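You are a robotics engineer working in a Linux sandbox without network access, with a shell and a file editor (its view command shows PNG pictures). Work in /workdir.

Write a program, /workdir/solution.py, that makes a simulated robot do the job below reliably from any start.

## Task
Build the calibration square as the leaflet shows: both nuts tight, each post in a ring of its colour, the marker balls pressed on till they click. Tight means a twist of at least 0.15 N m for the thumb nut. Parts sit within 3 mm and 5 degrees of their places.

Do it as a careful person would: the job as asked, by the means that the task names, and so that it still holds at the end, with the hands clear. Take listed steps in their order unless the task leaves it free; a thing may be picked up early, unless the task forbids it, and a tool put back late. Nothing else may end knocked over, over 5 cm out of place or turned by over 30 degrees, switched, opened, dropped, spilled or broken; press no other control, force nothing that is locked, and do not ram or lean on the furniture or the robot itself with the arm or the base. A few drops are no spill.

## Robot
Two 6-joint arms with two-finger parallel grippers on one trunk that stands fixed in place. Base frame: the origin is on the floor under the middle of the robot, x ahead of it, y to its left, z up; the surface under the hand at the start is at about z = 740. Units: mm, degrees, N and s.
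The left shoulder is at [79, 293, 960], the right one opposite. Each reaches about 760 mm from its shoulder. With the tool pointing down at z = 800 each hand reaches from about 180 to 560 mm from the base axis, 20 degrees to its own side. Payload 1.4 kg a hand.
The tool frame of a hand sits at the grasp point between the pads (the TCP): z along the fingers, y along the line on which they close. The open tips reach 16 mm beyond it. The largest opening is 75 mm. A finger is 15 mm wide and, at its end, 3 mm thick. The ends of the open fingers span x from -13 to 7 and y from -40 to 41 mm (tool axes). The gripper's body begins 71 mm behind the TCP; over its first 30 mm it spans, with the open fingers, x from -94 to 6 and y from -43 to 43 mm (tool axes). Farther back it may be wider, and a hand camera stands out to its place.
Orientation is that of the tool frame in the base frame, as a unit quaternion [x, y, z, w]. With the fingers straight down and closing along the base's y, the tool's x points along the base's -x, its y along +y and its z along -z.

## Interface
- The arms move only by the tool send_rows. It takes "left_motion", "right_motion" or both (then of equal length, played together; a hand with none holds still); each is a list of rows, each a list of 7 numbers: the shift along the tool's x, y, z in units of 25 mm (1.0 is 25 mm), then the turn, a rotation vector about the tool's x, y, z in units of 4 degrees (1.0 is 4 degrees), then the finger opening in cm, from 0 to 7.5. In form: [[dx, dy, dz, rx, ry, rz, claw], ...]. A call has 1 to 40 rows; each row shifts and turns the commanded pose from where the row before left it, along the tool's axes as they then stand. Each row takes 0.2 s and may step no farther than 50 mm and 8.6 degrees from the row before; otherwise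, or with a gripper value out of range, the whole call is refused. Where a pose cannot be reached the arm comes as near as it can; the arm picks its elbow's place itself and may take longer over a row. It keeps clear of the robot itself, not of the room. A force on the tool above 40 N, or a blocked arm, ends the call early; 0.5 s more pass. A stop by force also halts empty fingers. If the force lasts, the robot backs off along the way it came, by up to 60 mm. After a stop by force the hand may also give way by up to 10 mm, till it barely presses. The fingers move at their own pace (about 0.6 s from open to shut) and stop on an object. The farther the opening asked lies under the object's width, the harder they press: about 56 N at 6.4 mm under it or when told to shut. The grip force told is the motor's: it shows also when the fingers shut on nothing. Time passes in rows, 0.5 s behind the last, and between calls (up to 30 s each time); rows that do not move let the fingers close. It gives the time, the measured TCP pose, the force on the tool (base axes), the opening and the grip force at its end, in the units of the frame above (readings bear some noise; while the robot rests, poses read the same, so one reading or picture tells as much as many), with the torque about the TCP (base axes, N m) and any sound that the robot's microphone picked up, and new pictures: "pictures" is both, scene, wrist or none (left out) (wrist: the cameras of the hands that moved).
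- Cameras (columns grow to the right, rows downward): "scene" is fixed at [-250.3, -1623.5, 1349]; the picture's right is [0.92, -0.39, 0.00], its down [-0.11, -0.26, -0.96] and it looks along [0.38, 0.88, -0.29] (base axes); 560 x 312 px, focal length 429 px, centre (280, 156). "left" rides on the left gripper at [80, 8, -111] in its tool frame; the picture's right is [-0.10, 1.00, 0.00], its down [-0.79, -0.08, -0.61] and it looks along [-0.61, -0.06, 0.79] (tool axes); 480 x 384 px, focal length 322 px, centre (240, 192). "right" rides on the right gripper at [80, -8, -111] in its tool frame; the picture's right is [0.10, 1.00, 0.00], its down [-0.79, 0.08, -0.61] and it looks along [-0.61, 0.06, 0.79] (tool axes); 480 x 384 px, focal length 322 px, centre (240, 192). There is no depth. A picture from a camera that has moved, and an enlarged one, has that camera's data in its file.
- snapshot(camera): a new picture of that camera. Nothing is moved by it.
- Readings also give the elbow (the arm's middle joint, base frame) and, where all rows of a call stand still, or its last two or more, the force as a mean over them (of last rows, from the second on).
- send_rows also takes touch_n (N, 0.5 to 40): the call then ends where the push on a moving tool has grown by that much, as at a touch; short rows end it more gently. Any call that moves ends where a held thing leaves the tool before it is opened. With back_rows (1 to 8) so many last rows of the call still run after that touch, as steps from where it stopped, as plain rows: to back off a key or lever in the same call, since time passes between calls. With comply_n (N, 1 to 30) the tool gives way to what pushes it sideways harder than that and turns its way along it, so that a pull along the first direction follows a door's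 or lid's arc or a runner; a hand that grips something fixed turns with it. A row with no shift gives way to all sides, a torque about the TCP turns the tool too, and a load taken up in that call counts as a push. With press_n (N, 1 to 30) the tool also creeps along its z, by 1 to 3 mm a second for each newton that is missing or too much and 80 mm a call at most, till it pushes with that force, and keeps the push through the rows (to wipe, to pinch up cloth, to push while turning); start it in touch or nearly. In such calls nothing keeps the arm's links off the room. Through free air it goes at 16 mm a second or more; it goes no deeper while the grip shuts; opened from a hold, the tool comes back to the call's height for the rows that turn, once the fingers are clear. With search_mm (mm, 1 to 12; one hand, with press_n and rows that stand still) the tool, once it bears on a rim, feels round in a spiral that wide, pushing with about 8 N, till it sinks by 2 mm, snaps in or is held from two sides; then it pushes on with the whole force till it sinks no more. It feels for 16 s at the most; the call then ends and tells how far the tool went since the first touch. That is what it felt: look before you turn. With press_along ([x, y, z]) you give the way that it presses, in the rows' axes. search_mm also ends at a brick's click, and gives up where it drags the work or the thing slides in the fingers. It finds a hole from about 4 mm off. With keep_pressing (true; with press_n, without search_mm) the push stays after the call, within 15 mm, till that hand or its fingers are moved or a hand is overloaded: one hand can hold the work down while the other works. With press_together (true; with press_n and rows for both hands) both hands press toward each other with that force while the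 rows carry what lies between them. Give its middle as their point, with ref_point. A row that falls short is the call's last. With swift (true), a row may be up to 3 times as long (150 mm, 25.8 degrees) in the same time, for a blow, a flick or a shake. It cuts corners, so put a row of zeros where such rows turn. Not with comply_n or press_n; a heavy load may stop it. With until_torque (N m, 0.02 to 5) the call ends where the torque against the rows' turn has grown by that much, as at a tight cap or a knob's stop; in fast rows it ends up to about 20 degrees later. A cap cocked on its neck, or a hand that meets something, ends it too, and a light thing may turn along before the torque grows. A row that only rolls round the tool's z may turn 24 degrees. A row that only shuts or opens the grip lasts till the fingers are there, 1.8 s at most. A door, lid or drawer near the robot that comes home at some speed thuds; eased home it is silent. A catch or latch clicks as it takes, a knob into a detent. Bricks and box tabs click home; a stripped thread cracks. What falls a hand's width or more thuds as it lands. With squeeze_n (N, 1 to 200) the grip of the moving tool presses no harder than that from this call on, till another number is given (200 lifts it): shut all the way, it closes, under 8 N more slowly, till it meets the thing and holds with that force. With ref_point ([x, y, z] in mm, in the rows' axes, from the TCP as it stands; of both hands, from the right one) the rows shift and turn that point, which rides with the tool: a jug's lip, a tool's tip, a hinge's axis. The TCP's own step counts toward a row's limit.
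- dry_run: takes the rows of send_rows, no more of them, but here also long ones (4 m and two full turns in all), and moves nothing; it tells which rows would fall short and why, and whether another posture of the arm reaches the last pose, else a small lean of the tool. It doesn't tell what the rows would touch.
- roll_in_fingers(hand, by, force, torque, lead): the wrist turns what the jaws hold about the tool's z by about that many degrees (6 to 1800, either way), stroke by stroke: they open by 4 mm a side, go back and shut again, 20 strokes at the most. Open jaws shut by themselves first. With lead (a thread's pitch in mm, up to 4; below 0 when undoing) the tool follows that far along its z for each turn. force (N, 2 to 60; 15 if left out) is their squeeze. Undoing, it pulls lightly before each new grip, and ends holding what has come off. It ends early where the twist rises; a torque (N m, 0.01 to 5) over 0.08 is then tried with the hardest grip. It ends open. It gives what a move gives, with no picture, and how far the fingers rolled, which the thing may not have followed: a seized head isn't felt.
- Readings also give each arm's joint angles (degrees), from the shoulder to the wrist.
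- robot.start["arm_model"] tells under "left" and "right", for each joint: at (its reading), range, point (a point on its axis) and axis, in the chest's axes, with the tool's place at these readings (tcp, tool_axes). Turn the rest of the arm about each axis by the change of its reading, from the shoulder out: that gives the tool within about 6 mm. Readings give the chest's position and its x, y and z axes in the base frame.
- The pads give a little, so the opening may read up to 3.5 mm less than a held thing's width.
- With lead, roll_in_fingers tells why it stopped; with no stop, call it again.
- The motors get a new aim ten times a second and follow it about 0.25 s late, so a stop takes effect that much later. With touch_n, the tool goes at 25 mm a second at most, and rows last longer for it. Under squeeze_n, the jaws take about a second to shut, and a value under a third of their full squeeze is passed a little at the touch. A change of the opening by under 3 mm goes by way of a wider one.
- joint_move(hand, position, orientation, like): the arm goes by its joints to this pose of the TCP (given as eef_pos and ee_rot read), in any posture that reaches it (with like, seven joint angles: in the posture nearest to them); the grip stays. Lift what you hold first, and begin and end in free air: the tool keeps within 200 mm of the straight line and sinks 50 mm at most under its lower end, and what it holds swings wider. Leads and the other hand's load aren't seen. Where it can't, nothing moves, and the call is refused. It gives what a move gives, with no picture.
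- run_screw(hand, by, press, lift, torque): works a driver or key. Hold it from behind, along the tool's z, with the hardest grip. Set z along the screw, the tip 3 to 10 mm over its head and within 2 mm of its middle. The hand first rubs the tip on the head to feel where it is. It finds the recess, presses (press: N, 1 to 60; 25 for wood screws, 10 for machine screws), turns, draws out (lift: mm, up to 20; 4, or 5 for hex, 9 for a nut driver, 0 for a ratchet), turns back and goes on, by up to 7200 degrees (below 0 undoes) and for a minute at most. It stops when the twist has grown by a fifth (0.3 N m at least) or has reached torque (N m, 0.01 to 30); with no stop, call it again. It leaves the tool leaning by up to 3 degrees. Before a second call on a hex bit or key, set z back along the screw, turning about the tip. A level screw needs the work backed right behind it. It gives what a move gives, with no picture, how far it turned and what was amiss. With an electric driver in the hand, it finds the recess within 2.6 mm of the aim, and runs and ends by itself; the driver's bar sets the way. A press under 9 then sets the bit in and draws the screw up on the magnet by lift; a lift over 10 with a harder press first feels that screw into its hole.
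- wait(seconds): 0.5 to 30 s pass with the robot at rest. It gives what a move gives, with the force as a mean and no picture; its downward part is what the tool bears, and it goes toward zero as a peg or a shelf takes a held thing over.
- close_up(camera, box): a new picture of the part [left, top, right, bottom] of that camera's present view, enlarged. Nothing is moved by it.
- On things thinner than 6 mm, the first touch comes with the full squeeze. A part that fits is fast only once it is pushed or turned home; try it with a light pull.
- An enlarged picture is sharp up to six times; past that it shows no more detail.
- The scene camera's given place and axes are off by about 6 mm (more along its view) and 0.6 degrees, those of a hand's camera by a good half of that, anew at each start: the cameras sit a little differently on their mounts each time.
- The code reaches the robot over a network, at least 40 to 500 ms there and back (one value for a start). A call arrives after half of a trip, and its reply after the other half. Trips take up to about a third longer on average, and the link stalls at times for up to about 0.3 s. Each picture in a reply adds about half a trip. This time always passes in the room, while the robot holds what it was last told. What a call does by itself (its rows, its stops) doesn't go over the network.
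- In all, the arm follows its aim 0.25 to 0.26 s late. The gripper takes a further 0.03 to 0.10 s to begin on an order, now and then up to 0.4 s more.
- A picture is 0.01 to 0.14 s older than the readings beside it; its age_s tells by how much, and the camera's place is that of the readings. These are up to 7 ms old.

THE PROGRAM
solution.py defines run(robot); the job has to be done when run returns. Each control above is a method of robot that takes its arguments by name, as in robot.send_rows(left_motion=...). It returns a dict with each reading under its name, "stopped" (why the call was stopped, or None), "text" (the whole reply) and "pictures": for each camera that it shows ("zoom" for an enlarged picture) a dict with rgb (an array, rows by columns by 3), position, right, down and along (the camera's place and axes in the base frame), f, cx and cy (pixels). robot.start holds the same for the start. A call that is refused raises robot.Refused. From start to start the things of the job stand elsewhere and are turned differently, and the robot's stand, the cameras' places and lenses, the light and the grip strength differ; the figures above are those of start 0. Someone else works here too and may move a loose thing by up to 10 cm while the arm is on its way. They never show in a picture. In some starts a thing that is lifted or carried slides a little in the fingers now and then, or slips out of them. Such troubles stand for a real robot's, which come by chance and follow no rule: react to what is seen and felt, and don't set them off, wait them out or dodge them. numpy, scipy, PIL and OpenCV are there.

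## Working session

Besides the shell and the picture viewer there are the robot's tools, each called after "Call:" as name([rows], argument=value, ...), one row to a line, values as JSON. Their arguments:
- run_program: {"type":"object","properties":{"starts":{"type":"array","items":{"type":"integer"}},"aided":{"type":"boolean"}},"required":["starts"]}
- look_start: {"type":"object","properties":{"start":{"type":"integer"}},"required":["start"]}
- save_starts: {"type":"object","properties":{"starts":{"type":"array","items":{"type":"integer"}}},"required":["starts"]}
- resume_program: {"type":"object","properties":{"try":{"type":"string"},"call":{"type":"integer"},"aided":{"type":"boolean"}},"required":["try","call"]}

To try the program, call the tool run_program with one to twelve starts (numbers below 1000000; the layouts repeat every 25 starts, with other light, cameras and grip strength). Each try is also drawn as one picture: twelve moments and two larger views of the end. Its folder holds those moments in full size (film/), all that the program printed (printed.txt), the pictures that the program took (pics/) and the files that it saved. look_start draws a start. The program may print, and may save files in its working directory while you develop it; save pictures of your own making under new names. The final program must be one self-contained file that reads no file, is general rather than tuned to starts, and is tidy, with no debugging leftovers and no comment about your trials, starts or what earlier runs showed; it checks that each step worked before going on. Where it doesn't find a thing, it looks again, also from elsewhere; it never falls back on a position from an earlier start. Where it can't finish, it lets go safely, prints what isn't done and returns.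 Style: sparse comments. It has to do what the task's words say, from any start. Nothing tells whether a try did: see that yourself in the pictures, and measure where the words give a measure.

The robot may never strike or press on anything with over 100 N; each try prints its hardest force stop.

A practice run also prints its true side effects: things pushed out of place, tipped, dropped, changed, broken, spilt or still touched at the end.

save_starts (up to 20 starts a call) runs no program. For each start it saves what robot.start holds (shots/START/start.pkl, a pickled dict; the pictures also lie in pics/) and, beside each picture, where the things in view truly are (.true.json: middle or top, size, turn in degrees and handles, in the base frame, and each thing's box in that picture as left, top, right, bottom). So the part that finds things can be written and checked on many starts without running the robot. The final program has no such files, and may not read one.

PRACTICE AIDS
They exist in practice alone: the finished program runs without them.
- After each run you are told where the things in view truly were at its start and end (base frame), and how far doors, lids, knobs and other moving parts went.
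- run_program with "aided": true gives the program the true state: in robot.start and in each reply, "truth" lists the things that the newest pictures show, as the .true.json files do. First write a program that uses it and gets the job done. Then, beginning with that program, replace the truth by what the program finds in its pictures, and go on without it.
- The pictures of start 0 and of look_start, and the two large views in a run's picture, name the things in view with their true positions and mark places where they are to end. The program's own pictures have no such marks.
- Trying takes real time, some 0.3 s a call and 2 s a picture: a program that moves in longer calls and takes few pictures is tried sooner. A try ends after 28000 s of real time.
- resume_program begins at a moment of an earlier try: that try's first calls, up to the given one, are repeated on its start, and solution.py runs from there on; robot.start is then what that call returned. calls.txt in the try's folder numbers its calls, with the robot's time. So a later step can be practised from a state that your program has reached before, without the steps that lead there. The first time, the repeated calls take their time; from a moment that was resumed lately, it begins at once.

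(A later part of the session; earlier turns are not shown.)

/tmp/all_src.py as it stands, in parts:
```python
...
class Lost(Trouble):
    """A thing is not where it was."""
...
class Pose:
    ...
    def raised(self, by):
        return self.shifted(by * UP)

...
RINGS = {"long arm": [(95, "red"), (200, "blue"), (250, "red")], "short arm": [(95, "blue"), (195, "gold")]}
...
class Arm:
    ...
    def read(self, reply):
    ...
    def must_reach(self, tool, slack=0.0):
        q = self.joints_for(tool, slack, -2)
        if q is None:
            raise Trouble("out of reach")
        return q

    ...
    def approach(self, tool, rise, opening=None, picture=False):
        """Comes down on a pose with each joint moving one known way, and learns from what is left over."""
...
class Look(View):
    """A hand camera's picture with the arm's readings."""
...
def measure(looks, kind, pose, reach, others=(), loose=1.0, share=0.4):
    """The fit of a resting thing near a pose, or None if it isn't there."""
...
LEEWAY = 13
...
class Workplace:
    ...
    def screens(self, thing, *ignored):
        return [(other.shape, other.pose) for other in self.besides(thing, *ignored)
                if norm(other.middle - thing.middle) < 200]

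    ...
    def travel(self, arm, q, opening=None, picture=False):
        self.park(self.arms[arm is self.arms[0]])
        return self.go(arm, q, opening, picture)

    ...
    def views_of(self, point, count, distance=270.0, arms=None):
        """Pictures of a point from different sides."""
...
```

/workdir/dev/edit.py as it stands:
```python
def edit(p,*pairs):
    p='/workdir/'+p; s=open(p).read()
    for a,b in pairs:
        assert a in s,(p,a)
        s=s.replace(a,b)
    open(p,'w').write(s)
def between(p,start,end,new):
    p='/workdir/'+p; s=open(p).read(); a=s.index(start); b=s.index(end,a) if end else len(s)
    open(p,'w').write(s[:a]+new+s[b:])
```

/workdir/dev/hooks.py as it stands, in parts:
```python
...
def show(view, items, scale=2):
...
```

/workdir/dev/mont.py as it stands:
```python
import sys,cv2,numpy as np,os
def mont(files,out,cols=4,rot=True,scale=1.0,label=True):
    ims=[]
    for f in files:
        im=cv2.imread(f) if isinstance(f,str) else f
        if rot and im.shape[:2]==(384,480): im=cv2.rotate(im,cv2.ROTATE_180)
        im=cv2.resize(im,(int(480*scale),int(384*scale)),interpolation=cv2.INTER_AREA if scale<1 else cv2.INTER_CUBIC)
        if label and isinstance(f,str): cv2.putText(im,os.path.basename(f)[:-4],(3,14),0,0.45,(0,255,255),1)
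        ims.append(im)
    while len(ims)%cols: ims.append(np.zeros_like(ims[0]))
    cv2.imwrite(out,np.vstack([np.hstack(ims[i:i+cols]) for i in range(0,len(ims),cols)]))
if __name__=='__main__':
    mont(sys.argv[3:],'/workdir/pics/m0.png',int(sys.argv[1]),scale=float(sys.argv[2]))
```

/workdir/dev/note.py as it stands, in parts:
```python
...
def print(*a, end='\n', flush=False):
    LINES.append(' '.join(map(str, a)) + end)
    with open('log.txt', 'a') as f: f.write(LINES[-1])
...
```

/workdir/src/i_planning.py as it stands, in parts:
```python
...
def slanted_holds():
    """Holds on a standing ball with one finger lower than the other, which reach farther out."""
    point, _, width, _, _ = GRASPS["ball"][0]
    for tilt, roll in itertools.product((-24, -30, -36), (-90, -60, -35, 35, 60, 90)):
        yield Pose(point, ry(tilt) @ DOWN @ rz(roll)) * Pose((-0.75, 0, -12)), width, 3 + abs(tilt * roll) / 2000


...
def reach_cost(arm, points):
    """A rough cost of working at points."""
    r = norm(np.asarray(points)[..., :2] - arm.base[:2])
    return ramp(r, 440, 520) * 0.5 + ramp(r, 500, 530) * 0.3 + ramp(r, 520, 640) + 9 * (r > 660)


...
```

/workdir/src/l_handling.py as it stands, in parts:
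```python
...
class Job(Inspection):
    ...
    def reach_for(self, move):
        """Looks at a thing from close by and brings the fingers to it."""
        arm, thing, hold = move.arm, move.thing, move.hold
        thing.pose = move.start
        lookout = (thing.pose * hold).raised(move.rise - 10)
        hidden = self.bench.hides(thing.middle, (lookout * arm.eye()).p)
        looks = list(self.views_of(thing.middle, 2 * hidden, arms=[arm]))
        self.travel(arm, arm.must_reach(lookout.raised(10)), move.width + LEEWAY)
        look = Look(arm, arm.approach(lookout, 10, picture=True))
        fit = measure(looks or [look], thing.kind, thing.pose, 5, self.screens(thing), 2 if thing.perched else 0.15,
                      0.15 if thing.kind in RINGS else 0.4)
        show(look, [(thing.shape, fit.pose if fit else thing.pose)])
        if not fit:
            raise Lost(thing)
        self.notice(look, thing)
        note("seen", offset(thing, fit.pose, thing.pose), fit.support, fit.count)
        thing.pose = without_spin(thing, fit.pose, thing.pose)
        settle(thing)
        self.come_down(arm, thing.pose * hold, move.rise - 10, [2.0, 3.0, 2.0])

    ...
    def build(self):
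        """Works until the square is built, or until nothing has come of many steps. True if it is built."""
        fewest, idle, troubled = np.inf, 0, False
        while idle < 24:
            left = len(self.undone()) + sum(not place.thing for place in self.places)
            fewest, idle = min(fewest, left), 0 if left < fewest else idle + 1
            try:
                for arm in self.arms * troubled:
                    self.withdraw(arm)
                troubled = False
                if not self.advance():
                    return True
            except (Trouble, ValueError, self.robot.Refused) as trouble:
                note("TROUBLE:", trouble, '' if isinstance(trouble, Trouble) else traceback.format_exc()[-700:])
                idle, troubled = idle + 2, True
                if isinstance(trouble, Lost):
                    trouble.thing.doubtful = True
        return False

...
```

```bash
cd /workdir; cat dev/tdrag.py dev/t1.py dev/off.py dev/final.py dev/t_a.py dev/hooks.py; tail -40 runs/048_start67/log.txt
```

```text
exec(open('off.py').read())
import time,sys
job,_,_=offline(sys.argv[1],int(sys.argv[2]))
for n in range(int(sys.argv[3])):
    steps=[s for s in job.steps if not all(p.thing for p in s)]
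    if not steps: break
    t0=time.time();m,place=job.next_move(steps[0])
    a=m.start*m.hold
    if isinstance(m,Drag): m.goal=[*m.swept()][-1]
    print(type(m).__name__,m.thing.kind,m.arm.side,bool(place),a.p.round(),'lean',round(180-a.lean),'y-tilt %.2f'%a.R[2,1],'q',m.arm.joints_for(a).round(),'->',m.goal(m.thing.shape.middle).round(),round(m.goal.yaw),round(m.cost,2),'%.0fs'%(time.time()-t0))
    m.thing.pose=m.goal
    if place: place.thing=m.thing
exec(open('off.py').read())
import glob,re,time,sys
def last(run): return max(int(re.findall(r'ck(\d+)',f)[0]) for f in glob.glob('/workdir/runs/%s/ck*.pkl'%run))
job,_,_=offline(sys.argv[1],last(sys.argv[1]))
t=job.loose[0];print(t.kind,t.pose.p,t.pose.lean,t.floor,[norm((t.pose.p-a.base)[:2]).round() for a in job.arms])
from surv import show as sh
cv2.imwrite('/workdir/pics/m0.png',sh(job.bench,job.things))
exec(open('/workdir/dev/load.py').read())
exec(open('/workdir/dev/rec.py').read()); exec(open('/workdir/dev/hooks.py').read())
class Dummy: start={}
def offline(run,call): return restore(Dummy(),'/workdir/runs/%s/ck%d.pkl'%(run,call))

from mont import mont
def vload(run,n):
    side,rgb,white,f,c,cam,tool,width,items=pickle.load(open('/workdir/runs/%s/v%03d.pkl'%(run,n),'rb'))
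    v=View({'rgb':rgb,'f':f,'cx':c[0]+.5,'cy':c[1]+.5},zp(cam),white,[(hand_shape(round(width)),zp(tool))]);v.tool=zp(tool);v.width=width
    return v,[(k[0],zp(p)) for k,p in items]
def crop(v,items,point,half=48,scale=5,reach=1.0):
    im=draw(v,items,reach,scale);x,y=np.round(v.project(point)*scale).astype(int);h=half*scale;w=h*5//4
    return cv2.rotate(np.pad(im,((h,h),(w,w),(0,0)))[y:y+2*h,x:x+2*w],cv2.ROTATE_180)

def note(*a):
    print('', *[str(np.round(x, 2 if np.ndim(x) == 0 else 1).tolist()).replace(', ', ' ') if isinstance(x, (float, np.ndarray)) else x for x in a if not (isinstance(x, dict) and not x)], flush=True)
"""Builds the program without its development calls: python final.py [target]"""
import ast, glob, re, sys
text = ''.join(open(f).read().rstrip('\n') + '\n' for f in sorted(glob.glob('/workdir/src/*.py')))
text = re.sub(r'.*# dev\n', '', text).replace('# final: ', '')
def dev(node):
    if isinstance(node, ast.Expr):
        return isinstance(node.value, ast.Call) and getattr(node.value.func, 'id', '') in ('note', 'show', 'checkpoint', 'print')
    return isinstance(node, (ast.If, ast.For)) and not node.orelse and all(map(dev, node.body))
drop = {i for node in ast.walk(ast.parse(text)) if dev(node) for i in range(node.lineno, node.end_lineno + 1)}
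text = ''.join(line for i, line in enumerate(text.splitlines(True), 1) if i not in drop)
text = text.replace('import pickle\n', '') + open('/workdir/src/z_run.txt').read()
compile(text, 'solution', 'exec')
open(sys.argv[1] if len(sys.argv) > 1 else '/workdir/solution.py', 'w').write(text)
print(text.count('\n'), 'lines')

def run(robot):
    job, move, place = begin(robot, RESUME)
    try:
        if move:
            advance = job.advance
            def once():
                job.advance = advance; job.transfer(move, place); return True
            job.advance = once
        done = job.build()
        checkpoint(job)
        note('RESULT', done, job.undone())
        job.finish()
    except Exception: print(traceback.format_exc()); builtins.print(traceback.format_exc()[-500:])
    finally: job.robot.save(); summary()
RESUME = None
import traceback, json
SHOWN = [0]
def extras(reply):
    return {k: v for k, v in reply.items() if not k.startswith(('left', 'right', 'chest', 'time')) and k not in ('text', 'pictures', 'stopped', 'truth')}
def show(view, items, scale=2):
    im = np.clip(view.image[..., ::-1] * [135, 148, 152], 0, 255).astype(np.uint8)
    im = cv2.resize(im, None, fx=scale, fy=scale, interpolation=cv2.INTER_CUBIC)
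    for shape, pose in items:
        i, P, px, n, s = view.find_edges(shape, pose, 1.0)
        for a, b, c in zip(view.project(pose(P)), px, s):
            a = tuple(np.round(((a + .5) * scale - .5) * 16).astype(int)); b = tuple(np.round(((b + .5) * scale - .5) * 16).astype(int))
            cv2.circle(im, a, 14, (255, 255, 0) if c > .2 else (0, 0, 255), -1, cv2.LINE_AA, 4)
            if c > .2: cv2.line(im, a, b, (255, 0, 255), 1, cv2.LINE_AA, 4)
    SHOWN[0] += 1; cv2.imwrite('v%03d.jpg' % SHOWN[0], cv2.rotate(im, cv2.ROTATE_180)); print('[v%d]' % SHOWN[0], end='')
    pickle.dump((view.arm.side, np.round(view.image * view.arm.white).astype(np.uint8), view.arm.white, view.f, view.centre, pz(view.camera), pz(view.tool), view.width,
                 [([k for k in SHAPES if shape in (SHAPES[k], SEATED[k], HELD[k])][:1], pz(pose)) for shape, pose in items]), open('v%03d.pkl' % SHOWN[0], 'wb'))
def pz(P): return None if P is None else (P.p, P.R)
def zp(z): return None if z is None else Pose(*z)
def state(job, move=None, place=None):
    T = job.things
    return dict(arms=[{**{k: v for k, v in a.__dict__.items() if k not in ('robot', 'reply', 'held', 'failed_at') and not isinstance(v, Pose)},
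                       'poses': {k: pz(v) for k, v in a.__dict__.items() if isinstance(v, Pose)}, 'held': T.index(a.held) if a.held else None} for a in job.arms],
                things=[(t.kind, pz(t.pose)) for t in T], bench=job.bench.__dict__, site=pz(job.places[0].offset),
                places=[{**{k: v for k, v in p.__dict__.items() if isinstance(v, (bool, int, float))}, 'thing': T.index(p.thing) if p.thing else None} for p in job.places],
                move=move and (job.arms.index(move.arm), T.index(move.thing), pz(move.start), pz(move.goal), pz(move.hold), move.width, move.rise),
                place=job.places.index(place) if place else None)
def checkpoint(job, move=None, place=None):
    n = len(job.robot.log) - 1 + job.robot.base; pickle.dump(state(job, move, place), open('ck%d.pkl' % n, 'wb')); print('[ck%d %.0fs]' % (n, job.robot.log[-1][2]['time_s']), end='')
def restore(robot, path):
    S = pickle.load(open(path, 'rb')); job = Job.__new__(Job); job.robot = robot; job.steps = leaflet(); job.places = [p for s in job.steps for p in s]
    job.things = T = [Thing(k, zp(z)) for k, z in S['things']]; job.bench = Bench.__new__(Bench); job.bench.__dict__ = S['bench']; job.site = job.places[0].offset = zp(S['site']); job.arms = []
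    if len(S['places']) < len(job.places): job.places = [p for p in job.places if p.kind != 'nut']; del job.steps[2]
    for p, d in zip(job.places, S['places']): p.__dict__.update(d); p.thing = None if d['thing'] is None else T[d['thing']]
    for d in S['arms']:
        a = Arm.__new__(Arm); a.clicked = False; a.__dict__.update(d); a.failed_at = []; a.__dict__.update({k: zp(z) for k, z in d['poses'].items()}); a.held = None if d['held'] is None else T[d['held']]; a.robot = robot; a.reply = robot.start; a.lens = d.get('lens') or {**pickle.load(open('/workdir/shots/0/start.pkl', 'rb'))['pictures'][a.side]}; job.arms.append(a)
    m = S['move']
    return job, m and Move(0, job.arms[m[0]], T[m[1]], zp(m[2]), zp(m[3]), zp(m[4]), m[5], m[6]), None if S['place'] is None else job.places[S['place']]
def begin(robot, resume=None):
    robot = Recorder(robot); robot.base = 0
    if resume and robot.start['time_s'] > 5:
        robot.base = resume[1]
        return restore(robot, '/workdir/runs/%s/ck%d.pkl' % (resume[0], resume[-1]))
    return Job(robot), None, None

LAGS = []
_follow = Arm.follow
def _logged(self, path, *a, **k):
    before = self.aim, self.q
    try: return _follow(self, path, *a, **k)
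    finally: LAGS.append((self.side, before, np.array(path), self.q, self.held and self.held.kind, self.force, self.moment, __import__('sys')._getframe(1).f_code.co_name))
Arm.follow = _logged
_save = Recorder.save
Recorder.save = lambda self: (_save(self), pickle.dump(LAGS, open('lags.pkl', 'wb')))
[v15]   hover 3 [-0.2 -0.7 0.9]
 0.1,-0.4,20.8 -0.3,-0.3,14.5 -0.2,-0.3,10.1 0.0,-0.1,9.8 wiggled [0.9 1.2 10.2]
 wiggled [0.2 -1.3 8.7]
 wiggled [1.3 0.5 6.3]
 0.8,0.1,0.7 0.6,-0.1,0.0   sunk [-0.3 0.1 -0.1] [4.9 -1.8 2.3]
 left at [0.5 -0.8 0.4 -0.0 -0.2 -0.3] 0.81 407
[v16][ck159 519s] MOVE long arm left aside [715.5 158.0 740.0] None 1.8 44.0
[v17] seen [-1.8 1.0 0.1 0.1 -0.0 0.1] 0.94 192
   again [0.3 -3.9 -1.3]
   again [-1.0 -3.2 -1.4]
 dragged [663.2 139.1 770.5] [4.9 -0.2 -1.6]
 found long arm [651.6 159.2 740.0] -77.07 0.0 3
[ck173 582s] MOVE nut left aside [599.1 93.0 740.0] [500.0 280.0 740.0] 0.6 24.0
[v18] seen [-0.3 0.4 -0.0 -0.0 0.0 0.0] 0.78 45
   again [2.4 -0.6 1.4]
 closed 24.4 [0.7 0.7 1.7]
[ck180 613s] grip [0.1 -0.1 0.1 0.0 0.0 -0.0] 0.71 20
[v19]   hover 0 [1.8 -0.4 0.6]
 1.5,-0.4,-0.3 1.6,-0.4,-0.5   sunk [0.0 -0.2 0.1] [-0.9 -0.4 5.1]
 left at [0.9 -0.4 -0.1 0.2 0.4 0.0] 0.91 53
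[v20][ck188 628s] MOVE long arm left aside [651.6 159.2 740.0] None 1.4 30.0
[v21] seen [0.0 1.0 0.1 0.1 0.0 0.2] 0.99 147
 dragged [611.2 124.2 772.3] [4.2 -0.6 1.1]
 found long arm [590.3 137.5 740.0] -61.01 0.0 3
[ck198 681s] MOVE long arm left aside [590.3 137.5 740.0] [560.0 196.5 740.0] 4.01 33.0
[v22] TROUBLE: the long arm is not where it should be 
 found long arm [590.2 137.4 740.0] -61.03 0.0 3
[ck208 714s] MOVE long arm left aside [590.2 137.4 740.0] [560.0 196.5 740.0] 4.71 33.0
[v23] TROUBLE: the long arm is not where it should be 
 found long arm [590.2 137.3 740.0] -60.98 0.0 3
[ck218 747s] MOVE long arm left aside [590.2 137.3 740.0] [560.0 196.5 740.0] 5.41 33.0
[v24] TROUBLE: the long arm is not where it should be 
 found long arm [590.4 137.6 740.0] -60.89 0.0 2
[ck226 769s] MOVE long arm left aside [590.4 137.6 740.0] [560.0 196.5 740.0] 6.11 33.0
[v25] TROUBLE: the long arm is not where it should be 
 found long arm [590.3 137.7 740.0] -60.87 0.0 2
[ck235 795s] MOVE long arm left aside [590.3 137.7 740.0] [560.0 196.5 740.0] 6.81 33.0
[v26] TROUBLE: the long arm is not where it should be 
 found long arm [590.4 137.4 740.0] -60.95 0.0 3
[ck246 832s] RESULT False ['long arm not in place', 'nut not in place', 'nut not in place', 'level not in place', 'level not in place', 'red post not in place', 'blue post not in place', 'red post not in place', 'blue post not in place', 'gold post not in place', 'gold post not in place', 'ball not in place', 'ball not in place', 'ball not in place', 'ball not in place', 'ball not in place', 'ball not in place']
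```

```bash
cd /workdir; python dev/mont.py 2 0.6 runs/048_start67/v021.jpg runs/048_start67/v022.jpg; cat src/g_finding.py | sed -n 1,262p | grep -n "def measure" ; grep -n "def measure" -A32 src/*.py; grep -n "def share_seen" -A14 src/*.py
```

```text
118:def measure(looks, kind, pose, reach, others=(), loose=1.0, share=0.4):
src/g_finding.py:118:def measure(looks, kind, pose, reach, others=(), loose=1.0, share=0.4):
src/g_finding.py-119-    """The fit of a resting thing near a pose, or None if it isn't there."""
src/g_finding.py-120-    shape = SHAPES[kind]
src/g_finding.py-121-    spread = [2 * reach, 2 * reach, loose * (4 if shape.spin == 0 else 1.5), 0.7 * loose, 0.7 * loose,
src/g_finding.py-122-              15 if shape.spin <= 30 else 1.5 * reach]
src/g_finding.py-123-    fit = Fit(looks, shape, pose, spread, reach, others)
src/g_finding.py-124-    needed = 0.74 if kind == "corner piece" else 0.6  # one of its plates alone also fits when it is turned
src/g_finding.py-125-    return fit if fit.support > needed and fit.count >= 30 and fit.shown > share else None
src/g_finding.py-126-
src/g_finding.py-127-
src/g_finding.py-128-def calibrate(arms, things, rounds=3):
src/g_finding.py-129-    """Fits the arms' errors and the things' poses to all sightings."""
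src/g_finding.py-130-    count = len(Arm.USUAL)
src/g_finding.py-131-    size = count * len(arms) + 6 * len(things)
src/g_finding.py-132-    looks = {}
src/g_finding.py-133-    for i, thing in enumerate(things):
src/g_finding.py-134-        for look, relative, information, _ in thing.sightings:
src/g_finding.py-135-            looks.setdefault(look, []).append((i, relative, information))
src/g_finding.py-136-    for _ in range(rounds):
src/g_finding.py-137-        H, g, solved = np.zeros((size, size)), np.zeros(size), []
src/g_finding.py-138-        for k, arm in enumerate(arms):
src/g_finding.py-139-            own = k * count + np.arange(count)
src/g_finding.py-140-            H[own, own], g[own] = Arm.SPREAD ** -2, (Arm.USUAL - arm.errors) / Arm.SPREAD ** 2
src/g_finding.py-141-        for i, thing in enumerate(things):
src/g_finding.py-142-            own, off = count * len(arms) + 6 * i + np.arange(6), thing.floor - TABLE
src/g_finding.py-143-            lean = np.degrees(cross(UP, thing.pose.R @ thing.rest.R[2]))
src/g_finding.py-144-            stiff = 1 / np.square([100, 100, 30, 5, 5, 50] if thing.perched else
src/g_finding.py-145-                                  [100, 100, 5 if thing.shape.spin == 0 else 0.1, 0.05, 0.05, 50])
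src/g_finding.py-146-            H[own, own], g[own] = stiff, -stiff * [0, 0, off, lean[0], lean[1], 0]
src/g_finding.py-147-        for look, sightings in looks.items():
src/g_finding.py-148-            arm, camera = look.arm, look.camera_for(look.arm.errors)
src/g_finding.py-149-            free = arms.index(arm) * count + np.arange(count) if arm in arms else np.arange(0)
src/g_finding.py-150-            slope = np.reshape([look.camera_for(arm.errors + e).minus(camera) / 0.01
src/f_arm.py:81:    def share_seen(self, tool, thing):
src/f_arm.py-82-        """How much of a thing's edges the camera would see from a pose of the tool."""
src/f_arm.py-83-        screens = [(hand_shape(round(self.width)), tool)] + ([(self.held.shape, tool * self.grip)] if self.held else [])
src/f_arm.py-84-        view = View(self.lens, tool * self.eye(), 1, screens)
src/f_arm.py-85-        points, *_, keep = thing.shape.edges(thing.pose.local(view.camera.p))
src/f_arm.py-86-        return view.sees(thing.pose(points[keep])).mean()
src/f_arm.py-87-
src/f_arm.py-88-    def joints_for(self, tool, slack=0.0, margin=0.0):
src/f_arm.py-89-        q = inverse(ORIGIN, self.stand(self.errors).inverse * tool, margin >= 0)
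src/f_arm.py-90-        if q is None:
src/f_arm.py-91-            return None
src/f_arm.py-92-        q = q - self.bend(q, slack, self.errors)
src/f_arm.py-93-        return q if np.all((q > LOWEST + margin) & (q < HIGHEST - margin)) else None
src/f_arm.py-94-
src/f_arm.py-95-    def must_reach(self, tool, slack=0.0):
```

View /workdir/pics/m0.png

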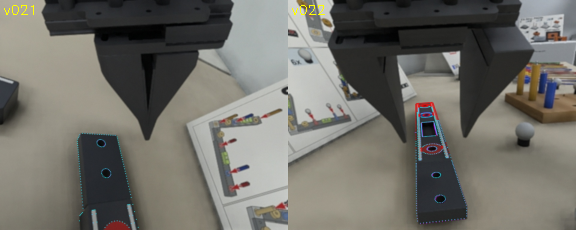

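View /workdir/runs/048_start67/v022.jpg

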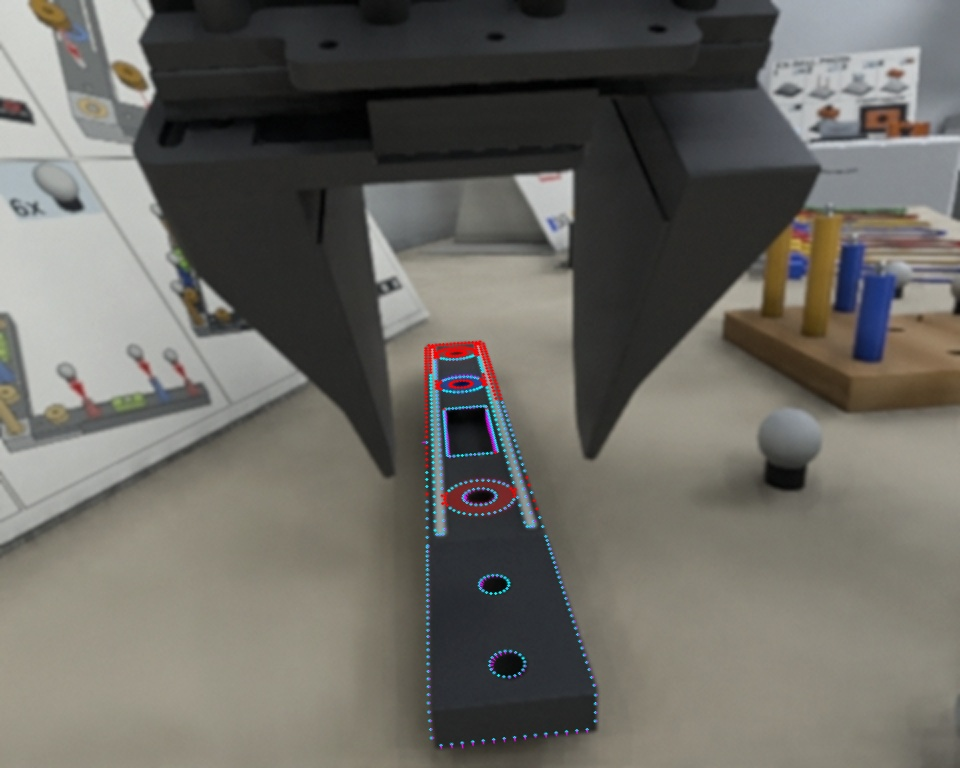

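```bash
cd /workdir; cat src/c_vision.py | sed -n 95,174p; sed -n 1,117p src/g_finding.py
```

```text
        if not len(index):
            return index, points[index], pixels, pixels, np.zeros(0)
        along = unit(self.project(world + 0.1 * tangents[index] @ pose.R.T) - pixels)
        normal = along @ [[0, 1], [-1, 0]]
        outward = self.project(world + 0.1 * out[index] @ pose.R.T) - pixels
        normal *= np.sign((normal * outward).sum(1))[:, None]
        span = max(reach * self.f / np.median(self.camera.local(world)[:, 2]), 2.5)
        step = max(0.75, span / 30)
        half = int(span / step) + 4
        offsets = np.arange(-half, half + 1) * step
        line = pixels[:, None] + offsets[:, None] * normal[:, None]
        profile = np.mean([self.sample(line + k * along[:, None]) for k in (-1, 0, 1)], 0)
        slope = norm(profile[:, 4:-2] - profile[:, 2:-4])
        before, after = profile[:, :-6], profile[:, 6:]
        score = slope / (slope + 0.12) * self.inside(line[:, 3:-3], 1)
        for a, b in set(zip(inner[index], outer[index])):
            rows = (inner[index] == a) & (outer[index] == b)
            colour = COLOURS[a].split()[-1]
            match = np.maximum(likeness(before[rows], colour), likeness(profile[rows, 1:-5], colour))
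            if b:
                match *= np.maximum(likeness(after[rows], COLOURS[b]), likeness(profile[rows, 5:-1], COLOURS[b]))
            if colour in ("dark", "hole"):
                match *= after[rows].max(-1) > before[rows].max(-1)
            elif colour not in ("pale", "grey", "steel"):
                match *= 1 - 0.9 * likeness(after[rows], colour.replace("gilt", "gold"))
            if colour != COLOURS[a]:
                match = np.maximum(match, likeness(before[rows], "hole") * likeness(after[rows], "pale"))
            score[rows] *= match
        score[:, 1:-1] *= (slope[:, 1:-1] >= slope[:, :-2]) & (slope[:, 1:-1] > slope[:, 2:])
        best = 1 + np.argmax((score / (1 + (offsets[3:-3] / span) ** 2))[:, 1:-1], 1)
        rows = np.arange(len(best))
        a, b, c = slope[rows, best - 1], slope[rows, best], slope[rows, best + 1]
        shift = offsets[best + 3] + step * np.clip((a - c) / np.minimum(2 * (a - 2 * b + c), -1e-6), -1, 1)
        return index, points[index], pixels + shift[:, None] * normal, normal, ramp(score[rows, best], 0.1, 0.55)


class Fit:
    """A shape's pose fitted to its edges in some views.

    spread: prior deviations, mm and degrees, of a shift along and a turn about the axes of frame.
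    """

    def __init__(self, views, shape, pose, spread, reach=6.0, others=(), frame=np.eye(3), prior=None):
        centre = Pose(shape.middle)
        prior, at = (prior or pose) * centre, pose * centre
        both = np.kron(np.eye(2), frame)
        stiffness = both @ np.diag(1 / np.square(np.array(spread, float))) @ both.T
        self.support, self.count, self.information = 0.0, 0, np.zeros((6, 6))
        for reach in [r for r in (reach, reach * 0.6, reach * 0.35) if r > 1.2] + [1.2, 0.6]:
            found = [(view, *view.find_edges(shape, at * centre.inverse, reach, others)[1:]) for view in views]
            found = [f for f in found if len(f[1])]
            if not found or np.concatenate([f[4] > 0.2 for f in found]).mean() < 0.35:
                self.support, self.count = 0.0, 0
                break
            for scale in (0.5, 0.3, 0.2, 0.12):
                self.information, pull, good = np.zeros((6, 6)), np.zeros(6), []
                for view, points, pixels, normal, strength in found:
                    world = at(points - shape.middle)
                    depth = np.maximum(view.camera.local(world)[:, 2], 10)
                    seen = view.project(world)
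                    miss = ((pixels - seen) * normal).sum(1)
                    slant = -((seen - view.centre) * normal).sum(1) / view.f
                    push = np.c_[normal, slant] @ view.camera.R.T * (view.f / depth)[:, None]
                    J = np.c_[push, np.radians(cross(world - at.p, push))]
                    per_mm = view.f / depth
                    width = np.maximum(scale * reach * per_mm, 0.5)
                    weight = strength / (1 + (miss / width) ** 2) ** (2 if scale < 0.25 else 1)
                    weight /= np.maximum(0.7 * width, np.hypot(0.8, 0.15 * per_mm)) ** 2
                    J_weighted = J * weight[:, None]
                    # Blur makes a thing look a little larger or smaller, so its size counts for less.
                    swell = J_weighted.sum(0) / (weight.sum() + 8)
                    self.information += J.T @ J_weighted - np.outer(swell, J_weighted.sum(0))
                    pull += J_weighted.T @ miss - swell * (weight @ miss)
                    good.append((strength > 0.2) & (np.abs(miss) < np.maximum(0.4 * per_mm, 1.0)))
                at = at.nudged(np.linalg.solve(self.information + stiffness, pull - stiffness @ at.minus(prior)))
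                self.support, self.count = np.concatenate(good).mean(), int(np.concatenate(good).sum())
        self.pose = at * centre.inverse
        self.shown = len(np.concatenate(good)) / sum(shape.edges(self.pose.local(view.camera.p))[5].sum()
                                                     for view in views) if self.count else 0.0
        self.spread = np.sqrt(np.diag(np.linalg.inv(self.information + stiffness)))


# ---------------------------------------------------------------- finding things

WOOD, HOLDER = -0.3, 7.5
KIT = {"corner piece": 1, "long arm": 1, "short arm": 1, "nut": 2, "level": 2,
       "red post": 2, "blue post": 2, "gold post": 2, "ball": 6}


def ring_samples(x, colour):
    return [((x + 7.8 * c, 7.8 * s, DECK), colour.replace("gold", "gilt")) for c, s, _ in ring_points(4)]


# For each kind: the colour and place of a patch that gives it away, the patch's area, and points of known colour.
SIGNS = {
    "corner piece": ("gilt", (0, 0, DECK), 270, ring_samples(0, "gold") + [
        (p, "steel") for a in (38, 65) for b in (-10, 10) for p in ((a, b, 10), (b, a, 10))]),
    **{kind: ("blue", (x, 0, DECK), 270, [s for ring in RINGS[kind] for s in ring_samples(*ring)] + [
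        ((x, 0, DECK), "dark") for x in (39, 64, 115, 178)]) for kind, x in (("long arm", 200), ("short arm", 95))},
    "level": ("green", (0, 0, 9), 950, [((x, y, 10), "green") for x in (-19, -14, 14, 19) for y in (-5, 5)]),
    "nut": ("gold", (0, 0, 9.5), 600, [(p * 9 + 12 * UP, "gold") for p in ring_points(8)]),
    "ball": ("pale", (0, 0, 17.5), 340, [(p * 6 + 17.5 * UP, "pale") for p in ring_points(8)] + [(3 * UP, "dark")]),
    **{colour + " post": (colour, (0, 0, (SPIGOT + top) / 2), 130 + 6 * (top - SPIGOT),
                          [((0, 0, z), colour) for z in np.linspace(SPIGOT + 3, top - 3, 6)])
       for colour, top in POST_TOP.items()}}


class Thing:
    def __init__(self, kind, pose):
        self.kind, self.shape, self.pose = kind, SHAPES[kind], pose
        self.sightings, self.doubtful = [], False

    @property
    def rest(self):
        return max(RESTS[self.kind], key=lambda rest: rest.R[2, 2] * self.pose.R[2, 2] + norm(rest.R[2, :2])
                   * norm(self.pose.R[2, :2]) if self.shape.spin <= 30 else rest.R[2] @ self.pose.R[2])

    @property
    def evidence(self):
        return sum(support - 0.5 for *_, support in self.sightings)

    @property
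    def floor(self):
        """The height of what it rests on."""
        return self.middle[2] - self.rest(self.shape.middle)[2]

    @property
    def perched(self):
        return self.floor > TABLE + 12

    @property
    def middle(self):
        return self.pose(self.shape.middle)


class Look(View):
    """A hand camera's picture with the arm's readings."""

    def __init__(self, arm, reply):
        super().__init__(reply["pictures"][arm.side], None, arm.white)
        self.arm, self.q, self.slack, self.width = arm, arm.q, arm.slack, arm.width
        self.error, self.decks = np.zeros(6), []
        self.refresh()

    def camera_for(self, errors):
        return self.arm.tool_at(self.q, self.slack, errors) * self.arm.eye(errors)

    def refresh(self):
        self.camera = self.camera_for(self.arm.errors).nudged(self.error)
        self.tool = self.camera * self.arm.eye().inverse
        self.screens = [(hand_shape(round(self.width)), self.tool)]

    def patches(self, colour):
        """Middles and areas (pixels) of the patches of a colour."""
        soft = cv2.GaussianBlur(self.image, (0, 0), 0.8)
        match = likeness(soft, colour) > 0.45
        if colour == "pale":
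            match &= tint(soft) > 0.08
            depth = cv2.distanceTransform(match.astype(np.uint8), cv2.DIST_L2, 5)
            rows, columns = np.nonzero((depth > 3.5) & (depth == ndimage.maximum_filter(depth, 13)))
            return [(np.array([c, r]), np.pi * depth[r, c] ** 2) for r, c in zip(rows, columns)]
        _, _, stats, middles = cv2.connectedComponentsWithStats(match.astype(np.uint8))
        return [(middle, area) for middle, area in zip(middles[1:], stats[1:, 4]) if area > 15]

    def spots(self, pixel, height, may_be_held):
        """Where a point at some height over the bench, the holder or the square can be."""
        at, higher = self.on_plane(pixel, TABLE + height), self.on_plane(pixel, TABLE + height + DECK)
        around = self.sample(self.project(at - (height - 8) * UP + 16 * ring_points(12)))
        if may_be_held and np.median(tint(around)) < WOOD:
            at = self.on_plane(pixel, TABLE + height + HOLDER)
        return [at] + [higher] * any(solid.distance(deck.pose.local(higher - (height + 5) * UP)) < 0
                                     for deck in self.decks for solid in deck.shape.solids)

    def guesses(self, kind):
        """For each patch that may belong to this kind, the likely resting poses."""
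        colour, anchor, usual, samples = SIGNS[kind]
        shape, colours = SHAPES[kind], np.array([c for _, c in samples])
        for pixel, area in self.patches(colour):
            poses = []
            for rest, at in [(rest, at) for rest in RESTS[kind] for at in self.spots(pixel, rest(anchor)[2], shape.spin == 0)]:
                if not (on_bench(at) and 0.3 < area * (self.camera.local(at)[2] / self.f) ** 2 / usual < 2.4):
                    continue
                yaws = np.arange(0, 360, 2.0) if shape.spin > 30 or 10 < rest.lean < 170 else [0]
                points = rest([p for p, _ in samples]) - rest(anchor)
                rgb = self.sample(self.project(at + np.array([points @ rz(yaw).T for yaw in yaws])))
                score = sum(likeness(rgb[:, colours == c], c).sum(1) for c in set(colours)) / len(points)
                best = np.argmax(ndimage.gaussian_filter1d(score, 3, mode="wrap"))
                if score[best] > 0.6:
                    ends = (0, 180) if "post" in kind and rest.lean > 10 else (0,)
                    poses += [Pose(at, rz(yaws[best] + end)) * Pose(-rest(anchor)) * rest for end in ends]
            yield poses


def on_bench(p):
    return 150 < p[0] < 780 and -700 < p[1] < 560
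```

```bash
cd /workdir/dev; python - <<'E'
from edit import *
edit('src/l_handling.py',
('''        looks = list(self.views_of(thing.middle, 2 * hidden, arms=[arm]))
        self.travel(arm, arm.must_reach(lookout.raised(10)), move.width + LEEWAY)
        look = Look(arm, arm.approach(lookout, 10, picture=True))
        fit = measure(looks or [look], thing.kind, thing.pose, 5, self.screens(thing), 2 if thing.perched else 0.15,
                      0.15 if thing.kind in RINGS else 0.4)
        show(look, [(thing.shape, fit.pose if fit else thing.pose)])
        if not fit:
            raise Lost(thing)
''','''        for from_elsewhere in sorted({bool(hidden), True}):
            looks = list(self.views_of(thing.middle, 2 * from_elsewhere, arms=[arm]))
            self.travel(arm, arm.must_reach(lookout.raised(10)), move.width + LEEWAY)
            look = Look(arm, arm.approach(lookout, 10, picture=True))
            fit = measure(looks or [look], thing.kind, thing.pose, 5, self.screens(thing), 2 if thing.perched else 0.15,
                          0.15 if thing.kind in RINGS else 0.4)
            show(look, [(thing.shape, fit.pose if fit else thing.pose)])
            if fit:
                break
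        else:
            raise Lost(thing)
'''),
('while idle < 24:','while idle < 36:'))
E
python t1.py 048_start18; tail -12 ../runs/048_start18/log.txt; cat ../src/e_kinematics.py ../src/h_bench.py
```

```text
ball [ 741.47 -242.05  740.  ] 0.0 740.0 [np.float64(871.0), np.float64(684.0)]
 0.3,-0.1,0.8 0.4,-0.1,0.5 flat long arm [0.4 -0.9 1.1 0.0 0.0 -0.2] 0.78 321
 sits ball [0.1 0.2 0.7 -0.0 0.0 0.0] 0.98 63
[v60][ck571 1570s] TROUBLE: cannot get hold of the ball 
[ck574 1575s] TROUBLE: cannot get hold of the ball 
[ck576 1578s] TROUBLE: cannot get hold of the ball 
[ck578 1581s] TROUBLE: cannot get hold of the ball 
[ck580 1584s] TROUBLE: cannot get hold of the ball 
[ck582 1587s] TROUBLE: cannot get hold of the ball 
[ck584 1590s] TROUBLE: cannot get hold of the ball 
[ck586 1593s] TROUBLE: cannot get hold of the ball 
[ck588 1596s] TROUBLE: cannot get hold of the ball 
[ck588 1596s] RESULT False ['ball not in place']


# ---------------------------------------------------------------- kinematics

UPPER_ARM, FOREARM, WRIST, TOOL = 264.0, np.array([-60.0, 0, 245]), 74.0, np.array([44.0, 0, 166.3])
LOWEST = np.array([-140.0, -85, 5, -85, -85, -115])
HIGHEST = np.array([140.0, 115, 172, 85, 85, 115])
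TURNS = np.array([[1, 0, 0], [0, 1, 0], [0, 1, 0], [0, 1, 0], [0, 0, 1], [-1, 0, 0]])


def forward(base, q):
    """The tool's pose, and a direction and a point of each joint's axis."""
    turret = rz(q[0])
    shoulder = base + 20 * turret[:, 0]
    elbow = shoulder + UPPER_ARM * (turret @ ry(q[1]))[:, 2]
    knuckle = elbow + turret @ ry(q[1] + q[2]) @ FOREARM
    link = turret @ ry(q[1] + q[2] + q[3])
    wrist = knuckle + WRIST * link[:, 2]
    R = link @ rx(q[4]) @ rz(q[5])
    axes = np.array([UP, turret[:, 1], turret[:, 1], turret[:, 1], link[:, 0], R[:, 2]])
    return Pose(wrist + R @ TOOL, R), axes, np.array([base, shoulder, elbow, knuckle, wrist, wrist])


def jacobian(base, q, point=None):
    """Shift of a point that rides with the tool (mm) and turn of the tool, per degree of each joint."""
    tool, axes, origins = forward(base, q)
    return np.vstack([np.radians(cross(axes, (tool.p if point is None else point) - origins)).T, axes.T])


def inverse(base, tool, strict=True):
    wrist = tool.p - tool.R @ TOOL - base
    yaw = heading(wrist)
    M = rz(-yaw) @ tool.R
    pitch = np.arctan2(M[0, 2], M[2, 2]) % (2 * np.pi)
    x, z = np.hypot(*wrist[:2]) - 20 - WRIST * np.sin(pitch), wrist[2] - WRIST * np.cos(pitch)
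    length = np.hypot(FOREARM[0], FOREARM[2])
    cosine = (x * x + z * z - UPPER_ARM ** 2 - length ** 2) / (2 * UPPER_ARM * length)
    if abs(cosine) > (0.98 if strict else 1.1):
        return None
    bend = np.arccos(np.clip(cosine, -0.995, 0.995))
    lift = np.arctan2(x, z) - np.arctan2(length * np.sin(bend), UPPER_ARM + length * np.cos(bend))
    bend += np.arctan2(-FOREARM[0], FOREARM[2])
    return np.r_[yaw, np.degrees([lift, bend, pitch - lift - bend, -np.arcsin(M[1, 2]), np.arctan2(M[1, 0], M[1, 1])])]


def gravity_levers(q):
    """Rough torques of the arm's own weight at its joints, each about 1 at its largest."""
    lift, bend, pitch, lean, roll = np.radians([q[1], q[1] + q[2], q[1] + q[2] + q[3], q[4], q[5]])
    upper, fore = UPPER_ARM * np.sin(lift), FOREARM[0] * np.cos(bend) + FOREARM[2] * np.sin(bend)
    x, y, z = 19 * np.cos(roll), 19 * np.sin(roll), 71.3
    hand = x * np.cos(pitch) + (WRIST + y * np.sin(lean) + z * np.cos(lean)) * np.sin(pitch)
    sideways = (z * np.sin(lean) - y * np.cos(lean)) * np.cos(pitch)
    spin = -y * np.sin(pitch) - x * np.sin(lean) * np.cos(pitch)
    return np.array([0, (2 * upper + fore + hand) / 700, (fore + hand) / 350, hand / 150, sideways / 75, spin / 20])


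# ---------------------------------------------------------------- the bench

CELL = 5.0
GROUND = np.stack(np.meshgrid(np.arange(140, 900, CELL), np.arange(-780, 640, CELL), [TABLE], indexing="ij"), -1)[:, :, 0]
ROBOT_BODY = np.array([(155, y, z) for y in range(-420, 421, 12) for z in range(755, 876, 20)] + [
    (60 + 60 * x, y0 + 60 * y, z) for x, y, _ in ring_points(24) for y0 in (-300, 300) for z in range(880, 1021, 20)])


@functools.lru_cache(maxsize=None)
def surface(kind):
    points = []
    for solid in SHAPES[kind].solids:
        low, high = solid.corners.min(0), solid.corners.max(0)
        grid = np.array(list(itertools.product(*[np.linspace(a, b, int((b - a) / 7) + 2) for a, b in zip(low, high)])))
        points += [solid.corners, grid[np.abs(solid.distance(grid) + 1.5) < 1.6]]
    return np.vstack(points)


def disc(radius):
    return cv2.getStructuringElement(cv2.MORPH_ELLIPSE, (2 * round(radius / CELL) + 1,) * 2).astype(bool)


def hull_of_largest(mask):
    labels, count = ndimage.label(mask)
    if not count:
        return mask
    cells = np.argwhere(labels == 1 + np.argmax(np.bincount(labels.ravel())[1:]))[:, ::-1].astype(np.int32)
    return cv2.fillConvexPoly(np.zeros(mask.shape, np.uint8), cv2.convexHull(cells), 1) > 0


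def ground_picture(looks):
    """The bench from above: the middle colour of all views."""
    layers = []
    for look in looks:
        look.refresh()
        points = GROUND.reshape(-1, 3)
        seen = (unit(look.camera.p - points)[:, 2] > 0.42) & look.inside(look.project(points))
        seen[seen] = look.sees(points[seen], grow=4)
        rgb = cv2.blur(look.sample(look.project(GROUND)), (2, 2))
        layers.append(np.where(seen.reshape(GROUND.shape[:2])[..., None], np.dstack([tint(rgb), rgb[..., 1]]), np.inf))
    layers = np.sort(layers, 0)
    count = np.isfinite(layers).sum(0, keepdims=True)
    return np.take_along_axis(layers, np.maximum(count - 1, 0) // 2, 0)[0].transpose(2, 0, 1)


def board_points(blob):
    """A wedge-shaped sign that leans back from the blob's near edge."""
    columns = np.flatnonzero(blob.any(0))
    x, y = GROUND[blob.argmax(0)[columns], columns, :2].T
    half = len(y) // 2
    slope = np.clip(np.median((x[-half:] - x[:half]) / (y[-half:] - y[:half])), -0.5, 0.5)
    start = np.median(x - slope * y)
    foot = y[np.abs(x - start - slope * y) < 20]
    lean = rz(-np.degrees(np.arctan(slope))) @ ry(29) @ UP
    feet = [np.array([start + slope * y - 4, y, TABLE]) for y in np.arange(foot.min() - 10, foot.max() + 16, 10)]
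    return [p + t * lean for p in feet for t in range(0, 400, 10)] + [
        p + t * lean - drop * UP for p in (feet[1], feet[-2]) for t in range(0, 400, 20) for drop in range(10, int(0.87 * t), 10)]


class Bench:
    """Where the bench is bare, and what stands on it besides the parts."""

    def __init__(self, looks, things):
        shade, light = ground_picture(looks)
        bare = (np.abs(shade) < 0.06) & (light > 0.5)
        self.top = hull_of_largest(ndimage.binary_opening(bare, disc(10)))
        parts = self.covered(things, 22)
        wood = hull_of_largest(ndimage.binary_opening(self.top & (shade < WOOD), disc(15)))
        other = self.top & ~bare & ~parts & ~wood & np.isfinite(shade)
        pale = other & (shade > 0.06) & (shade < 0.25) & (light > 0.8)
        pale = ndimage.binary_opening(ndimage.binary_closing(pale, disc(10)), disc(10))
        bulky = ndimage.binary_opening(other & (light < 0.65) & ~ndimage.binary_dilation(pale, disc(15)), disc(20))
        points = [ROBOT_BODY, GROUND[wood] + 18 * UP] + [GROUND[bulky][::3] + z * UP for z in (25, 50, 75)]
        labels, count = ndimage.label(pale)
        points += [board_points(labels == i) for i in range(1, count + 1)
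                   if (labels == i).any(0).sum() * CELL > 60 and (labels == i).sum() > 100]
        self.points = np.vstack(points)
        free = self.top & np.isfinite(shade) & ~wood & ~bulky & ~ndimage.binary_opening(other, np.ones((2, 2)))
        self.room = ndimage.distance_transform_edt(np.pad(free, 1))[1:-1, 1:-1] * CELL

    @staticmethod
    def cells(points):
        index = np.round((np.asarray(points)[..., :2] - GROUND[0, 0, :2]) / CELL).astype(int)
        return tuple(np.moveaxis(np.clip(index, 0, np.array(GROUND.shape[:2]) - 1), -1, 0))

    def covered(self, things, margin):
        mask = np.zeros(GROUND.shape[:2], bool)
        for thing in things:
            mask[self.cells(thing.pose(surface(thing.kind)))] = True
        return ndimage.binary_dilation(mask, disc(margin))

    def room_among(self, things):
        """For each cell, how far the nearest thing or edge is."""
        return np.minimum(self.room, ndimage.distance_transform_edt(~self.covered(things, 5)) * CELL + 2)

    def hides(self, point, eye):
        """Whether something on the bench is in the line of sight."""
        near, way = self.points[self.points[:, 2] > TABLE + 20] - point, unit(eye - point)
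        along = near @ way
        return np.any((along > 20) & (along < norm(eye - point)) & (norm(cross(near, way)) < 12))

    def cloud(self, things):
        return np.vstack([self.points] + [thing.pose(surface(thing.kind)) for thing in things])
```

View /workdir/pics/m0.png

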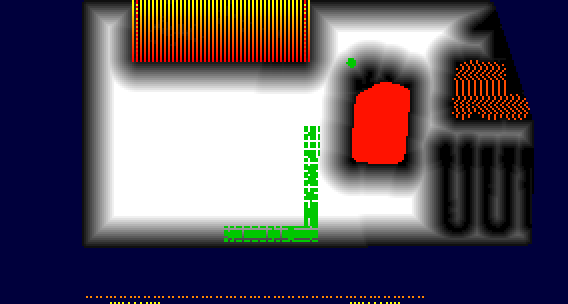

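```bash
cd /workdir/dev; python - <<'E'
import json,glob,numpy as np
for s in range(20):
    T={}
    for f in glob.glob('/workdir/shots/%d/**/*.true.json'%s,recursive=True):
        d=json.load(open(f)); d=d if isinstance(d,list) else d.get('things',d)
        for t in d:
            p=t.get('middle') or t.get('top'); 
            if p: T[(t['name'],tuple(np.round(p,-1)))]=p
    r=sorted([(round(min(np.hypot(p[0]-60,p[1]-y) for y in (300,-300))),k[0][:14],[round(x) for x in p[:2]]) for k,p in T.items() if any(w in k[0] for w in ('post','ball','nut','level','arm','corner'))],reverse=True)
    print(s,len(r),r[:3])
E
python - <<'E'
import sys; sys.path.insert(0,'/workdir/dev')
from edit import *
edit('src/i_planning.py',
('itertools.product((-24, -30, -36), (-90, -60, -35, 35, 60, 90))','itertools.product((-24, -30, -36, -42), (-108, -90, -60, -35, 35, 60, 90, 108))'),
('9 * (r > 660)','9 * (r > 730)'))
E
cat load.py; ls ../runs/048_start18/ck5*; python tdrag.py 048_start18 571 3
```

```text
0 0 []
1 0 []
2 0 []
3 0 []
4 0 []
5 0 []
6 0 []
7 0 []
8 0 []
9 0 []
10 0 []
11 0 []
12 0 []
13 0 []
14 0 []
15 0 []
16 0 []
17 0 []
18 0 []
19 0 []
import glob,pickle,sys,time
sys.path.insert(0,'/workdir/dev')
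def source(only=None):
    return ''.join(open(f).read() for f in sorted(glob.glob('/workdir/src/*.py')) if only is None or f.split('/')[-1][0] in only)
open('/tmp/all_src.py','w').write(source()); exec(compile(source(),'/tmp/all_src.py','exec'))
np.set_printoptions(precision=2, suppress=True, linewidth=170)
def draw(view,items,reach=1.0,scale=1,im=None):
    if im is None:
        im=np.clip(view.image[...,::-1]*[135,148,152],0,255).astype(np.uint8)
        im=cv2.resize(im,None,fx=scale,fy=scale,interpolation=cv2.INTER_CUBIC)
    for shape,pose in items:
        i,P,px,n,s=view.find_edges(shape,pose,reach)
        if not len(i): continue
        q=view.project(pose(P))
        for a,b,c in zip(q,px,s):
            a=tuple(np.round(((a+.5)*scale-.5)*16).astype(int));b=tuple(np.round(((b+.5)*scale-.5)*16).astype(int))
            cv2.circle(im,a,16,(255,255,0) if c>.2 else (0,0,255),-1,cv2.LINE_AA,4)
            if c>.2: cv2.line(im,a,b,(255,0,255),1,cv2.LINE_AA,4)
    return im
exec(open('/workdir/dev/note.py').read())
del print
../runs/048_start18/ck500.pkl
../runs/048_start18/ck509.pkl
../runs/048_start18/ck514.pkl
../runs/048_start18/ck523.pkl
../runs/048_start18/ck528.pkl
../runs/048_start18/ck537.pkl
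../runs/048_start18/ck542.pkl
../runs/048_start18/ck553.pkl
../runs/048_start18/ck558.pkl
../runs/048_start18/ck571.pkl
../runs/048_start18/ck574.pkl
../runs/048_start18/ck576.pkl
../runs/048_start18/ck578.pkl
../runs/048_start18/ck580.pkl
../runs/048_start18/ck582.pkl
../runs/048_start18/ck584.pkl
../runs/048_start18/ck586.pkl
../runs/048_start18/ck588.pkl
Move ball right False [ 734. -243.  767.] lean 42 y-tilt -0.58 q [  7.  76.  42.  16.  -6. -61.] -> [ 420. -240.  754.] 0 4.7 1s
Move ball right True [ 423. -240.  766.] lean 12 y-tilt 0.00 q [ 7. 54. 79. 56. -4. 10.] -> [ 562. -142.  795.] 120 0.39 0s
```

```bash
cd /workdir; ls shots | head -30; ls -R shots/18 | head -20; python -c "
import json,glob
f=glob.glob('/workdir/shots/**/*.true.json',recursive=True);print(len(f),f[:3]);print(open(f[0]).read()[:900])"
```

```text
0
1
10
11
12
13
14
15
16
17
18
19
2
3
4
5
6
7
8
9
shots/18:
pics
start.pkl

shots/18/pics:
000_left.json
000_left.png
000_left.true.json
000_right.json
000_right.png
000_right.true.json
000_scene.json
000_scene.png
000_scene.true.json
60 ['/workdir/shots/3/pics/000_scene.true.json', '/workdir/shots/3/pics/000_right.true.json', '/workdir/shots/3/pics/000_left.true.json']
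{"time_s": 0.0, "things": [{"name": "corner piece", "centre": [308.0, 61.0, 756.0], "size": [88.0, 88.0, 32.0], "yaw": -170.0, "tilt": 0, "foot_top_z": [740.0, 772.0], "box": [278, 184, 320, 213]}, {"name": "long arm", "centre": [436.0, 38.0, 750.0], "size": [253.0, 32.0, 20.0], "yaw": -108.0, "tilt": 0, "foot_top_z": [740.0, 760.0], "box": [207, 168, 293, 205]}, {"name": "short arm", "centre": [339.0, 224.0, 750.0], "size": [198.0, 32.0, 20.0], "yaw": 4.0, "tilt": 0, "foot_top_z": [740.0, 760.0], "box": [205, 213, 309, 241]}, {"name": "spirit level", "centre": [329.0, 278.0, 749.0], "size": [44.0, 16.0, 18.0], "yaw": -14.0, "tilt": 0, "foot_top_z": [740.0, 758.0], "box": [235, 234, 259, 254]}, {"name": "spirit level", "centre": [356.0, 363.0, 749.0], "size": [44.0, 16.0, 18.0], "yaw": -163.0, "tilt": 0, "foot_top_z": [740.0, 758.0], "box": [192, 258, 222, 274]}, {"name": "tall gold post
```

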